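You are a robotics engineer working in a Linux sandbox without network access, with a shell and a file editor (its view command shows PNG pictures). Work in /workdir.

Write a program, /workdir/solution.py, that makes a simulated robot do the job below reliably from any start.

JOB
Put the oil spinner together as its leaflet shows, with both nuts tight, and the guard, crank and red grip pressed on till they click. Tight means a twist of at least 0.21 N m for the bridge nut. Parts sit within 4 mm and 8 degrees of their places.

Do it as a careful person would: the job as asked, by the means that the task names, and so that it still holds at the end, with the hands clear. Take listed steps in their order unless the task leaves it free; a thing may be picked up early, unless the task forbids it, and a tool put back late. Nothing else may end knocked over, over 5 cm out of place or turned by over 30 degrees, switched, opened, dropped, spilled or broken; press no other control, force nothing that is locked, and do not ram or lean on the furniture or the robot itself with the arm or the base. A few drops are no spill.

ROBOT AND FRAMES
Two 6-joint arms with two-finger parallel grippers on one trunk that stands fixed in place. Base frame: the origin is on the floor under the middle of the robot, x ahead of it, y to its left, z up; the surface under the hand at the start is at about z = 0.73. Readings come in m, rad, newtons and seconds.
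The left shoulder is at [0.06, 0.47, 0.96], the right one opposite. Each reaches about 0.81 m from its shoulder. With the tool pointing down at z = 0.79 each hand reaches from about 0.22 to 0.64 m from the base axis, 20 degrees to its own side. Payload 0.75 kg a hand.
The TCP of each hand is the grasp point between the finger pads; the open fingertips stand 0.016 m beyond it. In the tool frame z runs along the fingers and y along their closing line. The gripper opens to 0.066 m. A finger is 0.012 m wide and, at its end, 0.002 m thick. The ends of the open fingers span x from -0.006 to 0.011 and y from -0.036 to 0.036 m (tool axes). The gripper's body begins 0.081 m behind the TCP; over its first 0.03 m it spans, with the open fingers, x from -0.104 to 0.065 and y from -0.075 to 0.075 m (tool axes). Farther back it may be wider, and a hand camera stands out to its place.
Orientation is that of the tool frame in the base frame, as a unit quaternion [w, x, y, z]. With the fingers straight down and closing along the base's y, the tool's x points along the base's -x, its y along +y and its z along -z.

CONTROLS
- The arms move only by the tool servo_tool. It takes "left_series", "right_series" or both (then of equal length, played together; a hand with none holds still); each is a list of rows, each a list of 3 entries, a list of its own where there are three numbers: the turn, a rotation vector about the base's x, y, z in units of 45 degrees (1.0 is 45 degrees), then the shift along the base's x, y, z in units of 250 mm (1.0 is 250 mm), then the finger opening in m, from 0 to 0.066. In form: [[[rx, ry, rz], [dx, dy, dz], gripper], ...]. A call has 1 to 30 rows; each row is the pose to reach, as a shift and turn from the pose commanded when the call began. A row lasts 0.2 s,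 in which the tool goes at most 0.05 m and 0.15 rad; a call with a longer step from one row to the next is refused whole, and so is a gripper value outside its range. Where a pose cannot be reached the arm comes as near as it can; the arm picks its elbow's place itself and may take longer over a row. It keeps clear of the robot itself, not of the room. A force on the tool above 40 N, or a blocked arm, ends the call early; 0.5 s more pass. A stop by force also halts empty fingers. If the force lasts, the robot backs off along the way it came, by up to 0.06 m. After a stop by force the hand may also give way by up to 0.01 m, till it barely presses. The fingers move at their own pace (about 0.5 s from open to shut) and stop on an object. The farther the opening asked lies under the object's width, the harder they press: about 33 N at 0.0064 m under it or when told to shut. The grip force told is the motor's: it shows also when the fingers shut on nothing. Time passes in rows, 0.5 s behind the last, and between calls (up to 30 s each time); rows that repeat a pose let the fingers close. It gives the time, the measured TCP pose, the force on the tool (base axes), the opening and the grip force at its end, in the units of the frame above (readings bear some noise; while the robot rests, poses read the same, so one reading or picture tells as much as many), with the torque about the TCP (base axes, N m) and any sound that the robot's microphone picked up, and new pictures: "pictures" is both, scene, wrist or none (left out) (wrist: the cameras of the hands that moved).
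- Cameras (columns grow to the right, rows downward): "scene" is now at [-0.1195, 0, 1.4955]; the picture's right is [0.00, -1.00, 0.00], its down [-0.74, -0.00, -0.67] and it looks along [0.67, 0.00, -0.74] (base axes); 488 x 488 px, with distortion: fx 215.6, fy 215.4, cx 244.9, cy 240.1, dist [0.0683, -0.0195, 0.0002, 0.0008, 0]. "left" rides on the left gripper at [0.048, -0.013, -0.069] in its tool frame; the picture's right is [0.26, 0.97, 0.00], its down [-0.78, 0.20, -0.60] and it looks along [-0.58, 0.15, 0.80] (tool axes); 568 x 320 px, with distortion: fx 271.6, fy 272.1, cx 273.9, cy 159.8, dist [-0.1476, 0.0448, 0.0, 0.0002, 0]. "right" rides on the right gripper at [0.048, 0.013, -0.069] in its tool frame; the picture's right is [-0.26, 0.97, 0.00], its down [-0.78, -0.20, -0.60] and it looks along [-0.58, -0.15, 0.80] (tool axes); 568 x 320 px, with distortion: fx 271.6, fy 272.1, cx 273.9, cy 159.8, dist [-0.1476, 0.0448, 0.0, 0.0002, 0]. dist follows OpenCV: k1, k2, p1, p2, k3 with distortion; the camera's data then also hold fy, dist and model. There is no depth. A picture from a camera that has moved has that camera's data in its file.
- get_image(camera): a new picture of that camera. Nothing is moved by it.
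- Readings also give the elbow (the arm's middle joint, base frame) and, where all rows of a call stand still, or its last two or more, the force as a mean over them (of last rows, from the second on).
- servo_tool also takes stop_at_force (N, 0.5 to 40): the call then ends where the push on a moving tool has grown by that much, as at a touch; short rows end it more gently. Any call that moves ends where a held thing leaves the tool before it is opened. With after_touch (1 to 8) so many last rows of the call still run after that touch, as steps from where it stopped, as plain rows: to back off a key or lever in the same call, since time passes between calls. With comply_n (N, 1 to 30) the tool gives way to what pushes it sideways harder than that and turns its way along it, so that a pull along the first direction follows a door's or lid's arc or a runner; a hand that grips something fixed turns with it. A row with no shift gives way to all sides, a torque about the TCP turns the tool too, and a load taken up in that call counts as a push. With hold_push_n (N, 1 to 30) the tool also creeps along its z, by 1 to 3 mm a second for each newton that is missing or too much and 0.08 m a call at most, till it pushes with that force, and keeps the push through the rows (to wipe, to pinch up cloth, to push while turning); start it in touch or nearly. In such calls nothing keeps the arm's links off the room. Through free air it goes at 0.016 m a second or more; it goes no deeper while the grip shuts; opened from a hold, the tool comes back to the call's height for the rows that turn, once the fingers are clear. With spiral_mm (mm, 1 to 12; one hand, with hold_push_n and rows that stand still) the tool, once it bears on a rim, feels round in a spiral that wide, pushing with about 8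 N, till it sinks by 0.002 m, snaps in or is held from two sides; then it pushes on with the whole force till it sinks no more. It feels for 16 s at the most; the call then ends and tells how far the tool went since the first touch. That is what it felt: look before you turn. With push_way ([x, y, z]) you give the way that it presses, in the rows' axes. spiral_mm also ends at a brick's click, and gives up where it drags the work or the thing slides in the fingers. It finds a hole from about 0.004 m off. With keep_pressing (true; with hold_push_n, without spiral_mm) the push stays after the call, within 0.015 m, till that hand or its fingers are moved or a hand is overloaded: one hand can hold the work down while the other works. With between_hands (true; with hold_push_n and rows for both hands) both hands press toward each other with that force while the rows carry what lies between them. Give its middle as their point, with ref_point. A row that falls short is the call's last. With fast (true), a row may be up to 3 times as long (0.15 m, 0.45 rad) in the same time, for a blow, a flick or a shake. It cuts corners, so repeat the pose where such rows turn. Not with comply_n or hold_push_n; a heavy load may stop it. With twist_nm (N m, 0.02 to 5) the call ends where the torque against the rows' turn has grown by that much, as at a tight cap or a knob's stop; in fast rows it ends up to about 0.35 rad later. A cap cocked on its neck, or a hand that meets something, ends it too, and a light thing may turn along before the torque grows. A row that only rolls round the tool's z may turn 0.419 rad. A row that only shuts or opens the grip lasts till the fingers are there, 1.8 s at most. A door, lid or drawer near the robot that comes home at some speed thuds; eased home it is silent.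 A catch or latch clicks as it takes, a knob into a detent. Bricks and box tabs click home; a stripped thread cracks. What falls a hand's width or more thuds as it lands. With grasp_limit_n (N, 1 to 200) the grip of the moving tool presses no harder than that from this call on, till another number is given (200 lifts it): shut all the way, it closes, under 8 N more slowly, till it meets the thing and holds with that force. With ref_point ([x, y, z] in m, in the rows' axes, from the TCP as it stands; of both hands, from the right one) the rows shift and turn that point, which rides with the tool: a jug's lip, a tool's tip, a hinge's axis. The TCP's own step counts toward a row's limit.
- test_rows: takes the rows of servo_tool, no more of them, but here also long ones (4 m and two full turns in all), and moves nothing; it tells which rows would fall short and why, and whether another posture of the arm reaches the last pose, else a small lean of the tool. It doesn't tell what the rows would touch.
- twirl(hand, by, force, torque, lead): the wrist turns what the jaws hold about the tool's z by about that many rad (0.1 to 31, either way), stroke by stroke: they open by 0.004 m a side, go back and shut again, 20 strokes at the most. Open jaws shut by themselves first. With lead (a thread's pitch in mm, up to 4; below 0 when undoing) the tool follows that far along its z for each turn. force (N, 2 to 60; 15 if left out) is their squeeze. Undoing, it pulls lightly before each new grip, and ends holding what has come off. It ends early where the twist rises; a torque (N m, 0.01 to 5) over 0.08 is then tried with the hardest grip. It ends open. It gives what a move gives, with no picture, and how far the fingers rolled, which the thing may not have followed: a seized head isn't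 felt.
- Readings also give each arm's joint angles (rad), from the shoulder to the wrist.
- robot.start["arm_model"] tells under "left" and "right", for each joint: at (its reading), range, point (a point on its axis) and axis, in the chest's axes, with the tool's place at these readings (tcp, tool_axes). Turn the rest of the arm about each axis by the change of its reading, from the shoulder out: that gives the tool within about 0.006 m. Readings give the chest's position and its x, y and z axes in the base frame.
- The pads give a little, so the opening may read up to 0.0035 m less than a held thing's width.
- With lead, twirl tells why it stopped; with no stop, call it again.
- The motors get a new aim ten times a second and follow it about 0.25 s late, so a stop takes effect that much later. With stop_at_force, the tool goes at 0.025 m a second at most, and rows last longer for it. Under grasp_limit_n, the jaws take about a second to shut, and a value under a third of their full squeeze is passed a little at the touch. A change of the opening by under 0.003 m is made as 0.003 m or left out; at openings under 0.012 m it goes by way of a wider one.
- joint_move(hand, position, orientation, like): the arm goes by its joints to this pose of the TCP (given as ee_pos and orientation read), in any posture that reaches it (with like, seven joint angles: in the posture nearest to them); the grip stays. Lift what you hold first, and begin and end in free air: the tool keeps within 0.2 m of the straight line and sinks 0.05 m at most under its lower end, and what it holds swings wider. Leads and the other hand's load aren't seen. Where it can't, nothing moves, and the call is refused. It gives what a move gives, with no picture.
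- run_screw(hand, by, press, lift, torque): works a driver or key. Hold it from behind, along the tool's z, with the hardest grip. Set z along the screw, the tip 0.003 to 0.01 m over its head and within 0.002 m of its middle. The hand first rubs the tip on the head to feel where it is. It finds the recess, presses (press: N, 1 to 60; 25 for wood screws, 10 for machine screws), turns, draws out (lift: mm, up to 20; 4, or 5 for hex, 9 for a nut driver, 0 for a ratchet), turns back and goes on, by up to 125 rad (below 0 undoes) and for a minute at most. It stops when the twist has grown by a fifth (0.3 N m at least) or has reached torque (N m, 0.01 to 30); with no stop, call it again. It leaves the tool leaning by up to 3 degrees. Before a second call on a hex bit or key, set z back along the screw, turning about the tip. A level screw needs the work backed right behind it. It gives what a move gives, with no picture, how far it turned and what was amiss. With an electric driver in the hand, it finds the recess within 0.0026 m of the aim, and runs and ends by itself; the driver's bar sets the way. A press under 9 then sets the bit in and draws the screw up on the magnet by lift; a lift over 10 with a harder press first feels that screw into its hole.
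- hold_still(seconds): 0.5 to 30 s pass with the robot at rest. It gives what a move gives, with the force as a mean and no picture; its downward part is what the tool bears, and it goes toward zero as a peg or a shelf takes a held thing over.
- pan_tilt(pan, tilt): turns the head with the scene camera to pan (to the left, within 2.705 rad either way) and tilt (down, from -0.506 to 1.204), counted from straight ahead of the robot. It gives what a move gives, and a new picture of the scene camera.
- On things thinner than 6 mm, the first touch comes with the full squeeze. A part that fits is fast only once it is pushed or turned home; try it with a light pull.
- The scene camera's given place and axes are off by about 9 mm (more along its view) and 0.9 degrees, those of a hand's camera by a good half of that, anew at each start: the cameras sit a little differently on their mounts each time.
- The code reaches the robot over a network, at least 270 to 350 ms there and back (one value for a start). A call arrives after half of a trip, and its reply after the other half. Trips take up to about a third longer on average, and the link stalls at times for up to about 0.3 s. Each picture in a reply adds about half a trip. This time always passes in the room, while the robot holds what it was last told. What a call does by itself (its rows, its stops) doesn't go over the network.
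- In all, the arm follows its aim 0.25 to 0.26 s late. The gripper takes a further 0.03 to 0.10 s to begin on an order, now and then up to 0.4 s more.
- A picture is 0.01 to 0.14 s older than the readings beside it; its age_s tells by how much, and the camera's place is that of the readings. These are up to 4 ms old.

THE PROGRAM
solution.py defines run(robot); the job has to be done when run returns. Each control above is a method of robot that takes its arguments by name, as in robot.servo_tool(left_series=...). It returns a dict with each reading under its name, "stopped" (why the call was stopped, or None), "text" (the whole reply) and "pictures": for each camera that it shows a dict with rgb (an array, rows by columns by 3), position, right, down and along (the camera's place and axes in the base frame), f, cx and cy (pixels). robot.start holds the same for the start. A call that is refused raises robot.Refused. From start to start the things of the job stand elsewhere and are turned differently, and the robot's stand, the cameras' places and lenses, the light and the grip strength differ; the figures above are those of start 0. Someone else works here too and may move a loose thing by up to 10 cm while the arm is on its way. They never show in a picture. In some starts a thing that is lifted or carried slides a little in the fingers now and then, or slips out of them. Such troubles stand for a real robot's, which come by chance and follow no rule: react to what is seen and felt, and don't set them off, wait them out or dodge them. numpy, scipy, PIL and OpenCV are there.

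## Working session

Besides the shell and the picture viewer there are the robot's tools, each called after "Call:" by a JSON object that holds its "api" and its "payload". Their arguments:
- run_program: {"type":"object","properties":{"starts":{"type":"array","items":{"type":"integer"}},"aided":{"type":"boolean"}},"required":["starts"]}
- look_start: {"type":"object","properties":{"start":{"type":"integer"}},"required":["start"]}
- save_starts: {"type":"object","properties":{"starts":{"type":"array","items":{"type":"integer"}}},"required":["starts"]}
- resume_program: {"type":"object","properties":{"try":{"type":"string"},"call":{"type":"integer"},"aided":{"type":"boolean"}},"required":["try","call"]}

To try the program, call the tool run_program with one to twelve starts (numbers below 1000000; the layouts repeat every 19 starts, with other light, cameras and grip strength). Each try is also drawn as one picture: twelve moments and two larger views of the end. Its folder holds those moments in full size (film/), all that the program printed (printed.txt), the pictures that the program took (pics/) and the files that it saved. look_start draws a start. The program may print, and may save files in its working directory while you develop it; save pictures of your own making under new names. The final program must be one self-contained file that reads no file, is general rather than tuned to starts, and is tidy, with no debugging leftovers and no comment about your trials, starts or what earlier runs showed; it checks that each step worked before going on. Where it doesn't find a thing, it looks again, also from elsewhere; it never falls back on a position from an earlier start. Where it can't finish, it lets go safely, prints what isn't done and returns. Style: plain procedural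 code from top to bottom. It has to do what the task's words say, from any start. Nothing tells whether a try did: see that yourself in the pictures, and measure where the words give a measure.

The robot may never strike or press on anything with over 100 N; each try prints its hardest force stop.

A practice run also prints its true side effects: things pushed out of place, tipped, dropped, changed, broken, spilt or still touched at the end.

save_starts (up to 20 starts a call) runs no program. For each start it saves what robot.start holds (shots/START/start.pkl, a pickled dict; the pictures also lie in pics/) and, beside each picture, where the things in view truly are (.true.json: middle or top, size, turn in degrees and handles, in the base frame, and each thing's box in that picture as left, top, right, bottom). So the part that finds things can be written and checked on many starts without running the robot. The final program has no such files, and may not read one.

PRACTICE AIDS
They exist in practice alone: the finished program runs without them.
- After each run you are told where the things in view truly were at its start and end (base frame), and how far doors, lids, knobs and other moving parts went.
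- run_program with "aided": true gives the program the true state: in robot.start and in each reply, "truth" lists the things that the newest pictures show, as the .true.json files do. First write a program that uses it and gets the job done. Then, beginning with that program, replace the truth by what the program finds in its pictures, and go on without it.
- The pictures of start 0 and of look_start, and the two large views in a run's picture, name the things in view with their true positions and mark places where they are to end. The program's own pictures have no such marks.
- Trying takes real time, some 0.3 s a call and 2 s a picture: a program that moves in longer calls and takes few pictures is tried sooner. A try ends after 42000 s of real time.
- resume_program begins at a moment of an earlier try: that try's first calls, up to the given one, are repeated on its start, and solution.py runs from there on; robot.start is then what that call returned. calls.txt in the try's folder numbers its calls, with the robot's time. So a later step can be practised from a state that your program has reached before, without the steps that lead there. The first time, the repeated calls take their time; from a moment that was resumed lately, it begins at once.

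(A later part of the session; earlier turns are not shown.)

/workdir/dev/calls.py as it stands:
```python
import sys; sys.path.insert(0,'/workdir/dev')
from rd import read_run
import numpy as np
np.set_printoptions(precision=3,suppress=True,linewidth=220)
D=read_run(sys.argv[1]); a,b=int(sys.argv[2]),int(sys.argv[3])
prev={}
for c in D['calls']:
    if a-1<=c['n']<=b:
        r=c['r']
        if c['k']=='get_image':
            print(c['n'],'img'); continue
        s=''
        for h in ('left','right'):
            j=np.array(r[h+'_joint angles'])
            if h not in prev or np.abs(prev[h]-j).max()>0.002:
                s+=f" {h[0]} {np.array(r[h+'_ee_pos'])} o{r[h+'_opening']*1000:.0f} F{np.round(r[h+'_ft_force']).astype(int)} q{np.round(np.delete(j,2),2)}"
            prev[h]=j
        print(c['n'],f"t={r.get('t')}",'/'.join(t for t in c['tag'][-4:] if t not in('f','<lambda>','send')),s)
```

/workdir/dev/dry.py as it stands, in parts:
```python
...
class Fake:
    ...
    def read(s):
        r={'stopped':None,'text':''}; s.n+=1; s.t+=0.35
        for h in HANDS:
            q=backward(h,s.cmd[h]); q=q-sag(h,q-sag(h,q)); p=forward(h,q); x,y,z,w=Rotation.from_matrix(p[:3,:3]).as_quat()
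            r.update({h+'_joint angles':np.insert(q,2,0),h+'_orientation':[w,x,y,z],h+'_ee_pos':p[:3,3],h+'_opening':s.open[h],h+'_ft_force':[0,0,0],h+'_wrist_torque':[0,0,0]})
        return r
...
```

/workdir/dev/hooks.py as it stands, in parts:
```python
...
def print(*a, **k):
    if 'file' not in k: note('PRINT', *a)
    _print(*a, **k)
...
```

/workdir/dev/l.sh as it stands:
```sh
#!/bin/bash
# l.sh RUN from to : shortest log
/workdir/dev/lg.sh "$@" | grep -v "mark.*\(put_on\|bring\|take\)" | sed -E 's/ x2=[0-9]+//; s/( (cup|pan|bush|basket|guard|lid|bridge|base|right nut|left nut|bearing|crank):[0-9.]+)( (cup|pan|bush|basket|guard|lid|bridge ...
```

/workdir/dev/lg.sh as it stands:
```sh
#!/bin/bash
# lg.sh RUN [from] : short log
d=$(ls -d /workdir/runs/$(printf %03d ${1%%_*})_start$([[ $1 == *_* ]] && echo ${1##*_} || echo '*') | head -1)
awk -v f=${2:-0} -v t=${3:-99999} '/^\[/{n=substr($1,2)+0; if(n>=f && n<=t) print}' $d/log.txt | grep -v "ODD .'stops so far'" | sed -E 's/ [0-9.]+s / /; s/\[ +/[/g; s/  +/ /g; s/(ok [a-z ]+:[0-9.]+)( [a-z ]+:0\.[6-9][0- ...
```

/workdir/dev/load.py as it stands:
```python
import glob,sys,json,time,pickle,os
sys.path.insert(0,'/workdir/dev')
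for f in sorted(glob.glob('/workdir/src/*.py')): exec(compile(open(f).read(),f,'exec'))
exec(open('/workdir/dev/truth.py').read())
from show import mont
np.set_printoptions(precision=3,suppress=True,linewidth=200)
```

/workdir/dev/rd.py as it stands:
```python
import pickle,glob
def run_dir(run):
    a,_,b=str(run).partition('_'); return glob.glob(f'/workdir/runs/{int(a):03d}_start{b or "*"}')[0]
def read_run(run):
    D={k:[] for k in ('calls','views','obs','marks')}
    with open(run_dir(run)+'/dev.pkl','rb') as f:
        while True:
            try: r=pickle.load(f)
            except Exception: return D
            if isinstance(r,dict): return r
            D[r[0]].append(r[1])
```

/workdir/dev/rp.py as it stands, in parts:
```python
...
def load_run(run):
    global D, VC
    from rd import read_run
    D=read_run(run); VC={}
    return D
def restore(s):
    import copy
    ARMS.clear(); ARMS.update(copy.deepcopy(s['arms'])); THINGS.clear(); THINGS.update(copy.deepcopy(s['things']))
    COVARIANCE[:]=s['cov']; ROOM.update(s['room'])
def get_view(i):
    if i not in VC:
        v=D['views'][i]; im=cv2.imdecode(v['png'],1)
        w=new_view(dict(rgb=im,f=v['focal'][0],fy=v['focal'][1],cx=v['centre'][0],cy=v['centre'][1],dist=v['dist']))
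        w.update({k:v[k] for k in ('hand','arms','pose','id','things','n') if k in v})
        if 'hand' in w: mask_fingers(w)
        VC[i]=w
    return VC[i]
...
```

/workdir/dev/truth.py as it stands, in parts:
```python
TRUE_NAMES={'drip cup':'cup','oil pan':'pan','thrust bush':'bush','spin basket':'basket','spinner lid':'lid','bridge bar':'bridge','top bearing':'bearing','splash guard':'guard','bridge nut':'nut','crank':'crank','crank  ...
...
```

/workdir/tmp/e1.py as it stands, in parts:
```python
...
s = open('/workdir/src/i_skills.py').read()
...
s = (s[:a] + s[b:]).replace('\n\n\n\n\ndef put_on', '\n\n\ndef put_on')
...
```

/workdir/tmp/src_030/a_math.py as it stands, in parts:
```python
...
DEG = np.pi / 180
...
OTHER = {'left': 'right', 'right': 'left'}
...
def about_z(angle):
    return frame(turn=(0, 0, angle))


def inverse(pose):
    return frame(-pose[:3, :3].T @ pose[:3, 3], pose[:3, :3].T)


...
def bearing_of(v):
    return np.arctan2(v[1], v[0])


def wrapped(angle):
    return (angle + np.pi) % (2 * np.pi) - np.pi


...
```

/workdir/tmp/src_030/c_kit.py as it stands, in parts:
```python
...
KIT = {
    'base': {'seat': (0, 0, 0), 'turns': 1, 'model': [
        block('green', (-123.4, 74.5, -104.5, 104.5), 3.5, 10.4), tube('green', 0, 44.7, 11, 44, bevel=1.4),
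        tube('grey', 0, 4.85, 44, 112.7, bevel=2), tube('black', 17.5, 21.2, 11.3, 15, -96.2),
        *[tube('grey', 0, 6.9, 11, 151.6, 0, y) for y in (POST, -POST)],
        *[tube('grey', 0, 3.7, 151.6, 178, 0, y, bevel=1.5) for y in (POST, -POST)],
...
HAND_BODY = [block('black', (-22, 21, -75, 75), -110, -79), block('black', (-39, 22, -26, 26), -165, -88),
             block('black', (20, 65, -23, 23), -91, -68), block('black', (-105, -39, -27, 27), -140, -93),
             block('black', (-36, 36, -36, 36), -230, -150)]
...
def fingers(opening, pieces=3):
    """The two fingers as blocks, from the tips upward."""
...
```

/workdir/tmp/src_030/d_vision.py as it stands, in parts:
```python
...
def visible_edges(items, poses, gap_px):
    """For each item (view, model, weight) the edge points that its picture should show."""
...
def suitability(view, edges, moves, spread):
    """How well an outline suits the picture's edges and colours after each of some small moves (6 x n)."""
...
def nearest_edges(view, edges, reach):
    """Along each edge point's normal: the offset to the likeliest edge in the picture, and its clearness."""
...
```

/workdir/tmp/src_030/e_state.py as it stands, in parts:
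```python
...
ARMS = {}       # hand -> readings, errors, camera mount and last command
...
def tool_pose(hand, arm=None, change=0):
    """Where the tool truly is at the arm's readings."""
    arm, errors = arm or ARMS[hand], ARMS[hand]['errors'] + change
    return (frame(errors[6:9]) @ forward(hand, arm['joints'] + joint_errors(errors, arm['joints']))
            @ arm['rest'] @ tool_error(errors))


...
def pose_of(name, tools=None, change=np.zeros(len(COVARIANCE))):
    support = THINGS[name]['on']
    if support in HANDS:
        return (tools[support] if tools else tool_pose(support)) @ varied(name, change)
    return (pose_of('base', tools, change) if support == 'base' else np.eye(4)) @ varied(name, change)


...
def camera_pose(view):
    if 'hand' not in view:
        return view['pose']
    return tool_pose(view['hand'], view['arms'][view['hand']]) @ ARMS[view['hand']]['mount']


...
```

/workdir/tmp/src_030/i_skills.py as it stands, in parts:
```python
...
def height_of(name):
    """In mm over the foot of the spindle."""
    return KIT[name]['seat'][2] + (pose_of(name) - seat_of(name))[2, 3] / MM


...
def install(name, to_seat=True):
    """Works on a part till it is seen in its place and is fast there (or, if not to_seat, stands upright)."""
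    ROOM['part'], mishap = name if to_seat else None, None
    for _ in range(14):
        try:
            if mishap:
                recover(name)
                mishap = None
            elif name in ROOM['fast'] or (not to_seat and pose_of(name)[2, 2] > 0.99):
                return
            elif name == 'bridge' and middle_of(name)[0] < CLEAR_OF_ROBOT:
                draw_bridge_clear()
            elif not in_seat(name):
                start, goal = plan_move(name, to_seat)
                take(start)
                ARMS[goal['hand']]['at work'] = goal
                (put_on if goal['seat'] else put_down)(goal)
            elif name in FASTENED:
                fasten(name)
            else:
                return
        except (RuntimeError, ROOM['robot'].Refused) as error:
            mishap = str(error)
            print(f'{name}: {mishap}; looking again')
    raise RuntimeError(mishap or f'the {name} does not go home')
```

```bash
cd /workdir && for r in runs/02[5-9]_* runs/030_*; do echo "$(basename $r): $(grep 'PRINT' $r/log.txt | sed -E 's/; looking again//; s/PRINT //; s/the (left|right) arm stopped short: (stopped in row [0-9]+ \((left|right) hand\): )?//; s/\(the readings.*//; s/: the [a-z]+( nut)? /: /' | cut -c1-50 | awk '{k=$0; sub(/^\[[0-9]+\] /,"",k); if(!(k in s)){s[k]=1; printf "%s; ", $0}}' | cut -c1-260)"; done | grep -v ': $'
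```

```text
025_start0: [751] real 1047s; 
026_start0: [790] real 714s; 
027_start12: [71] ^^^^^^^^^^^^^^^^^^^^^^^^^^^^; 
027_start13: [63] ^^^^^^^^^^^^^^^^^^^^^^^^^^^^; 
027_start18: [55] ^^^^^^^^^^^^^^^^^^^^^^^^^^^^; 
027_start4: [101] grip: no hand has room to take the grip; [157]   File "solution.py", line 1962, in job; 
027_start5: [121] ^^^^^^^^^^^^^^^^^^^^^^^^^^^^; 
027_start7: [27] ^^^^^^^^^^^^^^^^^^^^^^^^^^^^; 
027_start8: [59] ^^^^^^^^^^^^^^^^^^^^^^^^^^^^; 
028_start38: [242] pan: was blocked; the commanded pose is now ; [245] pan: sticks; [1007] giving up: does not go home; [1013] not done: guard, lid, bridge, right nut, le; 
028_start40: [612] right nut: thing left the tool; the commande; [631] right nut: no hand has room to take the righ; [679] giving up: does not go home; [682] not done: right nut, left nut, bearing, cran; 
028_start42: [313] cup: does not go on; [665] lid: on the tool passed its limit at 40 N ; [1017] left nut: does not go on; [1249] bearing: does not go on; [1253] bearing: sticks; [1279] bearing: is not where it was; [1505] giving up: does not go home; [1508] not done: bear
028_start43: [290] pan: is not to be seen at the base; [340] bush: is not to be seen at the base; [608] bridge: out of reach; [883] left nut: is not to be seen at the base; [1138] bearing: does not go on; [1310] bearing: hand has no free way; [1310] giving up: hand has no 
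028_start45: [462] lid: thing left the tool; the commanded pose; [652] right nut: did not come along; [818] giving up: did not come along; [832] not done: right nut, left nut, bearing, cran; 
028_start49: [260] pan: on the tool passed its limit at 40 N ; [264] pan: sticks; [722] right nut: thing left the tool; the commande; [825] right nut: is not to be seen; [825] File "solution.py", line 1243, in spot; 
028_start50: [118] grip: did not stay where it was put; [227] bush: is not where it was; [287] bush: is not to be seen at the base; [301] bush: sticks; [635] right nut: did not come along; [693] right nut: was blocked; the commanded pose i; [696] right nut: sticks; [726] g
028_start53: [570] bridge: is not where it was; [638] giving up: does not go home; [641] not done: bridge, right nut, left nut, beari; 
029_start38: [597] crank: on the tool passed its limit at 41 N ; [790] crank: on the tool passed its limit at 40 N ; [960] crank: sticks; [971] crank: thing left the tool; the commanded po; [983] crank: on the tool passed its limit at 51 N ; [1043] crank: on the tool passe
029_start40: [253] pan: does not go on; [282] pan: sticks; [695] crank: sticks; [857]  ~~~^^^^^^^^^^^^; 
029_start42: [99] grip: is not where it was; [624] crank: sticks; [637] crank: thing left the tool; the commanded po; [647] crank: on the tool passed its limit at 46 N ; [666] crank: on the tool passed its limit at 48 N ; [685] crank: on the tool passed its limit at 50 N ;
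029_start43: [133] pan: is not where it was; [620] crank: sticks; [627] crank: thing left the tool; the commanded po; [639] crank: on the tool passed its limit at 75 N ; [704] crank: on the tool passed its limit at 44 N ; [770] crank: is not to be seen; [1151] crank: out o
029_start45: [166] pan: thing left the tool; the commanded pose; [795] crank: on the tool passed its limit at 40 N ; [830] crank: sticks; [835] crank: was blocked; the commanded pose is no; [843] crank: hand is held up; [846] crank: on the tool passed its limit at 41 N ; [
029_start53: [409] rve([hand_view(hand)], [name]), f'the {name}; 
030_start57: [167] giving up: is not to be seen; [171] not done: cup, pan, bush, basket, guard, lid; 
030_start58: [778] left nut: thing left the tool; the commanded; [915] left nut: has left its stud; [926] giving up: does not go home; [931] not done: left nut, bearing, crank, grip; 
030_start59: [284] pan: does not go on; [293] pan: out of reach; [373] pan: is not to be seen; [1159] giving up: is not to be seen; [1162] not done: pan, bush, basket, guard, lid, br; 
030_start60: [595] bridge: hand is held up; [596] bridge: on the tool passed its limit at 40 N; [666] bridge: out of reach; [827] giving up: does not go home; [831] not done: bridge, right nut, left nut, beari; 
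030_start63: [111] grip: hand is held up; [395] guard: is not where it was; [473] guard: on the tool passed its limit at 40 N ; [931] left nut: thing left the tool; the commanded; [1019] left nut: thing left the tool; the commande; [1080] giving up: does not go home; [1085
030_start64: [590] bridge: thing left the tool; the commanded p; [957] left nut: thing left the tool; the commanded; [1011] left nut: thing left the tool; the commande; [1121] giving up: does not go home; [1126] not done: left nut, bearing, crank, grip; 
030_start69: [922] bearing: no hand has room to take the bearin; [978] giving up: does not go home; [981] not done: bearing, crank, grip; 
030_start75: [1017] bearing: did not stay where it was put; [1259] the spinner is put together; 
```

```bash
cd /workdir && for x in "28_45 462" "29_45 166" "30_64 590" "28_40 612" "28_49 722"; do set -- $x; echo "== $x"; python dev/calls.py $1 $(($2-3)) $2 | cut -c1-105; dev/l.sh $1 $2 $(($2+14)) | grep -v "mark\|ODD\|PRINT" | head -4 | cut -c1-120; done
```

```text
== 28_45 462
458 t=975.5 take/set_grip  l [0.299 0.517 1.079] o14 F[0 0 3] q[-0.22 -0.49  1.98  0.04  1.48 -0.22] r [ 
459 t=977.7 h_steer/steer/follow  r [ 0.598 -0.084  0.774] o32 F[ 8  6 -6] q[ 0.61  1.02  0.96  0.06  0.6
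460 t=980.3 h_steer/steer/follow  r [ 0.6   -0.083  0.797] o32 F[ 7  5 -6] q[ 0.61  0.98  0.96  0.05  0.6
461 img
462 t=984.0 put_down/travel  l [0.299 0.517 1.079] o14 F[ 0  0 -2] q[-0.22 -0.49  1.98  0.04  1.48 -0.22]
[470] obs124 spot lid 0.88[588. -82.] 0.33[592. -126.] 0.31[592. -54.] 0.29[604. -102.]
[474] obs125 recognise 0.84 lid@table [589.2 -80.7 750. ] tilt 0.0 | err [-2.8 1.3 0. ] T0 Y179
[474] obs126 r ok lid:0.82 lid@table [588.9 -80.7 750. ] tilt 0.1 | err [-3.1 1.3 0. ] T0 Y179
[474] obs127 r ok lid:0.84 lid@table [589.1 -80.8 750. ] tilt 0.1 | err [-2.9 1.2 0. ] T0 Y179
== 29_45 166
162 t=418.2 take/set_grip  l [0.43  0.339 0.765] o23 F[1 0 0] q[ 0.11  0.51  2.04  0.82  0.66 -2.05] r [ 
163 t=420.3 h_steer/steer/follow  l [0.429 0.339 0.778] o23 F[ 2 -1 -8] q[ 0.11  0.48  2.05  0.78  0.69 -
164 t=422.4 h_steer/steer/follow  l [0.429 0.339 0.795] o23 F[ 4  0 -6] q[ 0.11  0.43  2.05  0.75  0.72 -
165 img
166 t=427.3 bring_over/travel  l [0.442 0.326 0.965] o0 F[0 0 1] q[ 0.11  0.14  1.81  0.58  1.17 -1.65]
[175] obs77 spot pan 0.55[436. 314.] 0.40[588. 346.] 0.39[556. 370.] 0.33[564. 334.]
[179] obs78 recognise 0.76 pan@table [438.9 318.4 752. ] tilt 0.0 yaw -29.8 | err [-4.1 2.4 0. ] T0 Y-29
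[179] obs79 l ok pan:0.80 pan@table [438.9 318.4 752. ] tilt 0.0 yaw -29.6 | err [-4.1 2.4 -0. ] T0 Y-29
[179] obs80 l ok pan:0.72 pan@table [438.9 318.4 752. ] tilt 0.2 yaw -29.8 | err [-4.1 2.4 0. ] T0 Y-29
== 30_64 590
586 img
587 t=1251.3 h_steer/steer/follow  l [0.386 0.099 0.76 ] o48 F[0 0 2] q[0.69 0.65 1.82 1.01 0.49 1.44] r 
588 t=1253.1 take/set_grip  l [0.385 0.099 0.76 ] o34 F[-1  1  6] q[0.69 0.65 1.82 1.01 0.49 1.45]
589 t=1255.1 h_steer/steer/follow  l [0.386 0.1   0.77 ] o34 F[ 5 -4 -8] q[0.69 0.62 1.83 0.96 0.49 1.51]
590 t=1257.8 h_steer/steer/follow  l [0.384 0.099 0.791] o0 F[-1 -1 -1] q[0.69 0.57 1.83 0.91 0.53 1.57] 
[600] obs139 spot bridge 0.80[376. 90.] 0.62[376. 62.] 0.60[380. 122.] 0.58[380. 150.]
[604] obs140 recognise 0.90 bridge@table [376.7 91.9 744. ] tilt 0.0 yaw -1.6 | err [-3.3 0.9 0. ] T0 Y-1
[604] obs141 l ok bridge:0.85 bridge@table [376.7 91.8 744.1] tilt 0.1 yaw -1.6 | err [-3.3 0.8 0.1] T0 Y-1
[604] obs142 l ok bridge:0.91 bridge@table [376.9 91.7 744.1] tilt 0.2 yaw -1.6 | err [-3.1 0.7 0.1] T0 Y-1
== 28_40 612
608 t=1285.3 h_steer/steer/follow  l [0.3   0.516 1.078] o66 F[1 0 1] q[-0.22 -0.48  1.98  0.04  1.48 -0.
609 t=1286.6 h_steer/steer/follow  r [ 0.585 -0.073  0.915] o39 F[10  6 -1] q[0.5  0.96 0.64 0.56 1.19 2.
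610 t=1288.3 h_steer/steer/follow  r [ 0.589 -0.071  0.925] o39 F[-15  -7  -2] q[0.5  0.97 0.59 0.56 1.2 
611 t=1290.0 h_steer/steer/follow  r [ 0.589 -0.075  0.917] o39 F[14  7 -1] q[0.49 0.98 0.61 0.56 1.2  2.
612 t=1296.1 screw_down/follow  l [0.299 0.516 1.078] o66 F[-2 -1 -1] q[-0.22 -0.48  1.98  0.04  1.48 -0.
[620] obs145 lr FAIL right nut:0.22 right nut@base [588.7 -68.2 916.8] tilt 0.1 | err [-66.3 54.8 171.8] T180 Y165
[620] << inspect False
== 28_49 722
718 t=1438.3 screw_down/follow  l [0.3   0.517 1.08 ] o66 F[1 0 2] q[-0.22 -0.49  1.98  0.04  1.48 -0.22]
719 img
720 t=1440.9 h_steer/steer/follow  r [ 0.492 -0.025  0.921] o39 F[-12  -9  -2] q[0.63 0.98 0.56 0.56 1.45
721 t=1442.2 h_steer/steer/follow  r [ 0.492 -0.025  0.919] o39 F[12  9  0] q[0.63 0.98 0.57 0.56 1.45 1.
722 t=1450.7 screw_down/follow  l [0.3   0.517 1.08 ] o66 F[-2  0 -3] q[-0.22 -0.49  1.98  0.04  1.48 -0.
[729] obs156 lr FAIL right nut:0.40 right nut@base [490. -9.7 916.9] tilt 0.1 | err [2. 3.3 -0.1] T53 Y-147
[729] << inspect False
[735] obs157 spot right nut 0.34[632. 14.] 0.34[588. -10.] 0.30[648. 58.] 0.29[592. 62.]
```

```bash
cd /workdir && export OMP_NUM_THREADS=1; cat dev/ed.py; cat > tmp/yaw2.py <<'E'
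import sys; sys.path.insert(0,'/workdir/dev')
exec(open('/workdir/dev/rp.py').read().split("if __name__")[0])
def scan(views,name,turns):
    keys=[solid for solid in KIT[name]['model'] if 'points' in solid or solid['at'].any()]
    out=np.zeros((len(turns),3))
    for view in views:
        eye,other=inverse(camera_pose(view)),OTHER[view['hand']]
        items=[(view,keys,1),(view,KIT[name]['model'][:1],0),(view,fingers(ARMS[other]['opening'])+HAND_BODY,0)]
        for k,turn in enumerate(turns):
            pose=eye@pose_of(name)@about_z(turn*DEG)
            e=visible_edges(items,[pose,pose,eye@tool_pose(other)],1.5)[0]
            if len(e['pixel'])>1:
                off,clear=nearest_edges(view,e,1.2)
                out[k]+=e['weight'].sum(), e['weight']@(clear*np.exp(-0.5*off**2)), suitability(view,e,np.zeros((6,1)),1.0)[0]
    return out
for run in sys.argv[1:]:
    load_run(run); done=set()
    for i,o in enumerate(D['obs']):
        n=o['names'][0]
        if o['f']!='observe' or n not in('pan','crank') or len(o['views'])<2 or tuple(o['views']) in done: continue
        restore(o['after']); done.add(tuple(o['views']))
        if n=='pan' and height_of(n)>75: continue
        if sum(1 for d in done)>9: break
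        views=[get_view(v) for v in o['views']]
        t=[t for v in views for t in v['things'] if TRUE_NAMES.get(t['name'])==n]
        if not t: continue
        off=wrapped((t[-1]['yaw']+90)*DEG-bearing_of(pose_of(n)[:3,0]))/DEG
        turns=np.arange(-16,16.1,0.5); t0=time.time(); s=scan(views,n,turns); txt=''
        for col in (1,2):
            r=s[:,col]/(s[:,0]+10); k=r.argmax(); far=np.abs(turns-turns[k])>3
            txt+=f' | {turns[k]:5.1f} {r[k]:.2f} vs {r[far].max():.2f}'
        print(run,i,n,f'h{height_of(n):.0f} true {off:5.1f} n{s[k,0]:.0f}',txt)
E
python tmp/yaw2.py 30_58 30_59 30_60 30_63 30_64 30_69 30_75 > tmp/o1 & python tmp/yaw2.py 29_38 29_40 29_42 29_45 > tmp/o2; wait; cat tmp/o1 tmp/o2
```

```text
def edit(p, *pairs):
    p='/workdir/'+p; s=open(p).read()
    for a,b in pairs:
        assert s.count(a)==1, (p,a,s.count(a))
        s=s.replace(a,b)
    open(p,'w').write(s)

import re
def swap(p,name,new):
    s=open('/workdir/'+p).read(); m=re.search(rf'^def {name}\(.*?(?=^\n\ndef |^\n\n# |\Z)',s,re.S|re.M); assert m,name
    open('/workdir/'+p,'w').write(s[:m.start()]+new.lstrip('\n')+s[m.end()+2*(not new):])
30_58 84 pan h64 true   0.0 n48  |   0.0 0.59 vs 0.39 |   0.0 0.45 vs 0.28
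30_58 86 pan h54 true  -0.4 n52  |   0.0 0.62 vs 0.44 |   0.5 0.49 vs 0.32
30_58 87 pan h44 true  -0.0 n45  |   1.5 0.67 vs 0.45 |   0.0 0.50 vs 0.37
30_59 92 pan h64 true   0.7 n27  |   1.0 0.55 vs 0.39 |   1.0 0.45 vs 0.26
30_59 94 pan h55 true   8.7 n27  |   9.0 0.63 vs 0.40 |   9.0 0.46 vs 0.29
30_60 101 pan h64 true  -1.2 n53  |  -1.0 0.64 vs 0.49 |   0.0 0.52 vs 0.26
30_60 103 pan h53 true   0.7 n63  |   0.0 0.67 vs 0.49 |   1.0 0.48 vs 0.30
30_60 104 pan h44 true   0.2 n63  |   0.0 0.67 vs 0.45 |   0.0 0.50 vs 0.30
30_63 91 pan h64 true  -0.0 n49  |   0.0 0.60 vs 0.41 |   1.0 0.49 vs 0.30
30_63 93 pan h52 true  -0.3 n52  |   0.0 0.63 vs 0.44 |   1.0 0.47 vs 0.32
30_63 94 pan h44 true  -0.4 n54  |   0.0 0.65 vs 0.51 |   1.0 0.50 vs 0.35
30_64 90 pan h62 true  12.8 n32  |  13.5 0.64 vs 0.40 |  13.5 0.52 vs 0.28
30_64 92 pan h53 true  -0.0 n40  |   1.0 0.60 vs 0.42 |   1.0 0.52 vs 0.30
30_64 93 pan h44 true   0.3 n43  |   1.5 0.63 vs 0.49 |   0.5 0.54 vs 0.37
30_69 86 pan h63 true   0.2 n34  |   0.0 0.49 vs 0.36 |   1.0 0.41 vs 0.27
30_69 88 pan h53 true   0.9 n25  |   1.5 0.51 vs 0.36 |   1.5 0.39 vs 0.25
30_69 89 pan h43 true  -0.3 n36  |   0.0 0.60 vs 0.41 |   0.5 0.48 vs 0.32
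30_75 110 pan h63 true  -0.2 n200  |   0.0 0.61 vs 0.39 |   0.0 0.51 vs 0.38
30_75 112 pan h50 true  -0.1 n179  |   1.5 0.65 vs 0.43 |   0.0 0.51 vs 0.39
30_75 113 pan h43 true  -1.3 n93  |   0.0 0.73 vs 0.44 |   0.0 0.62 vs 0.35
30_75 232 crank h207 true  10.9 n173  |  10.5 0.73 vs 0.47 |   9.5 0.72 vs 0.53
30_75 233 crank h193 true  10.8 n170  |  10.5 0.80 vs 0.50 |  10.0 0.78 vs 0.54
30_75 235 crank h182 true   0.7 n162  |   0.0 0.81 vs 0.47 |  -1.0 0.74 vs 0.47
29_38 74 pan h61 true   0.8 n62  |   1.5 0.62 vs 0.42 |   1.5 0.48 vs 0.33
29_38 75 pan h53 true   0.3 n52  |   1.5 0.67 vs 0.39 |   1.5 0.49 vs 0.32
29_38 76 pan h44 true   0.2 n52  |   0.0 0.59 vs 0.39 |   0.0 0.52 vs 0.32
29_38 129 crank h204 true   0.1 n186  |   0.0 0.71 vs 0.42 |   0.0 0.71 vs 0.44
29_38 130 crank h196 true  -0.0 n179  |   0.0 0.70 vs 0.43 |   0.0 0.67 vs 0.46
29_38 131 crank h179 true   0.3 n177  |   0.0 0.66 vs 0.40 |   0.0 0.65 vs 0.42
29_40 82 pan h65 true   3.0 n31  |   4.5 0.52 vs 0.39 |   4.0 0.35 vs 0.28
29_40 83 pan h54 true   3.6 n28  |   5.0 0.57 vs 0.47 |   5.0 0.46 vs 0.32
29_40 84 pan h64 true   3.2 n30  |   4.0 0.47 vs 0.42 |   4.5 0.34 vs 0.28
29_40 85 pan h55 true   4.1 n29  |   5.0 0.59 vs 0.48 |   5.0 0.45 vs 0.31
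29_42 86 pan h63 true   0.7 n54  |   0.0 0.67 vs 0.54 |   0.0 0.51 vs 0.35
29_42 87 pan h51 true   0.8 n46  |   1.5 0.62 vs 0.43 |   0.5 0.51 vs 0.29
29_42 88 pan h44 true   0.3 n129  |   0.0 0.69 vs 0.42 |   0.0 0.57 vs 0.32
29_42 139 crank h204 true  -0.1 n187  |   0.0 0.80 vs 0.46 |  -0.5 0.80 vs 0.48
29_42 140 crank h195 true   0.6 n203  |   0.0 0.77 vs 0.43 |  -0.5 0.73 vs 0.42
29_42 141 crank h182 true   0.6 n203  |   0.0 0.75 vs 0.41 |  -0.5 0.72 vs 0.40
29_45 88 pan h64 true   0.1 n57  |   0.5 0.71 vs 0.46 |   0.5 0.53 vs 0.32
29_45 89 pan h53 true   0.3 n50  |   0.5 0.69 vs 0.50 |   0.0 0.56 vs 0.30
29_45 90 pan h44 true  -0.6 n60  |   1.0 0.67 vs 0.51 |   1.0 0.54 vs 0.36
29_45 147 crank h198 true  -0.4 n210  |   0.0 0.78 vs 0.50 |   0.0 0.75 vs 0.43
29_45 148 crank h197 true  -0.5 n225  |   0.0 0.75 vs 0.54 |   0.5 0.72 vs 0.44
29_45 149 crank h183 true  -0.2 n216  |   0.0 0.76 vs 0.53 |   1.0 0.69 vs 0.47
```

```bash
cd /workdir && export OMP_NUM_THREADS=1; cat > tmp/yaw3.py <<'E'
exec(open('/workdir/tmp/yaw2.py').read().split("for run in")[0])
for run in sys.argv[1:]:
    load_run(run); done=set()
    for i,o in enumerate(D['obs']):
        n=o['names'][0]
        if o['f']!='recognise' or n!='pan' or n in done: continue
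        restore(o['after']); done.add(n)
        views=[get_view(v) for v in o['views']]
        t=[t for v in views for t in v['things'] if TRUE_NAMES.get(t['name'])==n]
        off=wrapped((t[-1]['yaw']+90)*DEG-bearing_of(pose_of(n)[:3,0]))/DEG
        turns=np.arange(-180,180,1); t0=time.time(); s=scan(views,n,turns); txt=''
        for add in (10,60):
            r=s[:,2]/(s[:,0]+add); k=r.argmax(); far=np.abs(turns-turns[k])>15
            txt+=f' | {turns[k]:5.1f} {r[k]:.2f} vs {r[far].max():.2f}'
        print(run,i,n,f'true {off:5.1f} n{s[k,0]:.0f}',txt,f'{time.time()-t0:.0f}s')
E
python tmp/yaw3.py 30_57 30_58 30_59 30_60 30_63 30_64 30_69 30_75 > tmp/o1 & python tmp/yaw3.py 29_38 29_40 29_42 29_43 29_45 29_53 > tmp/o2; wait; cat tmp/o1 tmp/o2; dev/l.sh 30_64 | grep "pan:" | cut -c1-120 | sed -n 3,12p
```

```text
30_57 35 pan true   0.4 n88  |   0.0 0.47 vs 0.24 |   0.0 0.31 vs 0.16 2s
30_58 30 pan true  -0.3 n72  |   0.0 0.47 vs 0.23 |   0.0 0.29 vs 0.16 2s
30_59 30 pan true   0.0 n116  |   0.0 0.45 vs 0.25 |   0.0 0.32 vs 0.18 2s
30_60 41 pan true   0.1 n119  |   0.0 0.43 vs 0.28 |   0.0 0.31 vs 0.20 2s
30_63 30 pan true   0.0 n112  |   0.0 0.44 vs 0.22 |   0.0 0.31 vs 0.16 2s
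30_64 30 pan true   0.3 n103  |  -1.0 0.41 vs 0.22 |  -1.0 0.29 vs 0.17 2s
30_69 30 pan true   0.3 n111  |   0.0 0.45 vs 0.22 |   0.0 0.32 vs 0.16 2s
30_75 30 pan true   0.7 n79  |  -1.0 0.45 vs 0.22 |  -1.0 0.29 vs 0.15 2s
29_38 30 pan true   0.6 n104  |   0.0 0.44 vs 0.26 |   0.0 0.30 vs 0.18 2s
29_40 30 pan true   0.4 n115  |   0.0 0.43 vs 0.23 |   0.0 0.31 vs 0.17 2s
29_42 30 pan true   0.1 n135  |   0.0 0.47 vs 0.23 |   0.0 0.35 vs 0.17 3s
29_43 30 pan true   0.1 n76  |   0.0 0.51 vs 0.26 |   0.0 0.32 vs 0.17 2s
29_45 30 pan true   0.2 n115  |   0.0 0.39 vs 0.23 |   0.0 0.28 vs 0.15 2s
29_53 30 pan true   0.6 n130  |   0.0 0.47 vs 0.22 |   0.0 0.34 vs 0.15 2s
[210] obs83 l ok pan:0.75 pan@table [419.7 350.2 752. ] tilt 0.1 yaw -90.2 | err [-3.3 2.2 0. ] T0 Y-90
[212] obs84 l ok pan:0.72 pan@table [419.5 350.2 752. ] tilt 0.1 yaw -90.2 | err [-3.5 2.2 -0. ] T0 Y-90
[216] obs85 l ok pan:0.80 pan@table [419.4 350.2 752. ] tilt 0.0 yaw -90.2 | err [-3.6 2.2 -0. ] T0 Y-90
[221] obs86 l ok pan:0.76 pan@left [420.4 349.8 783.6] tilt 0.4 yaw -90.1 | err [-3.6 1.8 -0.4] T0 Y-90
[227] obs87 lr ok pan:0.76 JUMP pan@left [567.1 120.2 873.5] tilt 4.2 yaw 0.6 | err [-3.9 4.2 -0.5] T4 Y14
[230] obs88 lr ok pan:0.77 pan@left [566.9 122.1 868.4] tilt 0.0 yaw -0.0 | err [-3.1 4.1 0.4] T0 Y13
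[235] obs89 lr ok pan:0.76 pan@left [566.3 121.6 856.7] tilt 0.2 yaw 0.2 | err [-3.7 4.6 -0.3] T0 Y13
[246] obs90 lr ok pan:0.76 pan@left [567.4 120.9 814.4] tilt 0.6 yaw 0.2 | err [-3.6 3.9 -0.6] T1 Y13
[246] obs91 lr ok pan:0.78 pan@left [567.8 117.8 814.4] tilt 0.6 yaw 13.7 | err [-3.2 0.8 -0.6] T1 Y13
[256] obs92 lr ok pan:0.79 pan@left [567.4 121.1 805.9] tilt 3.2 yaw 0.0 | err [-3.6 1.1 -0.1] T3 Y0
```

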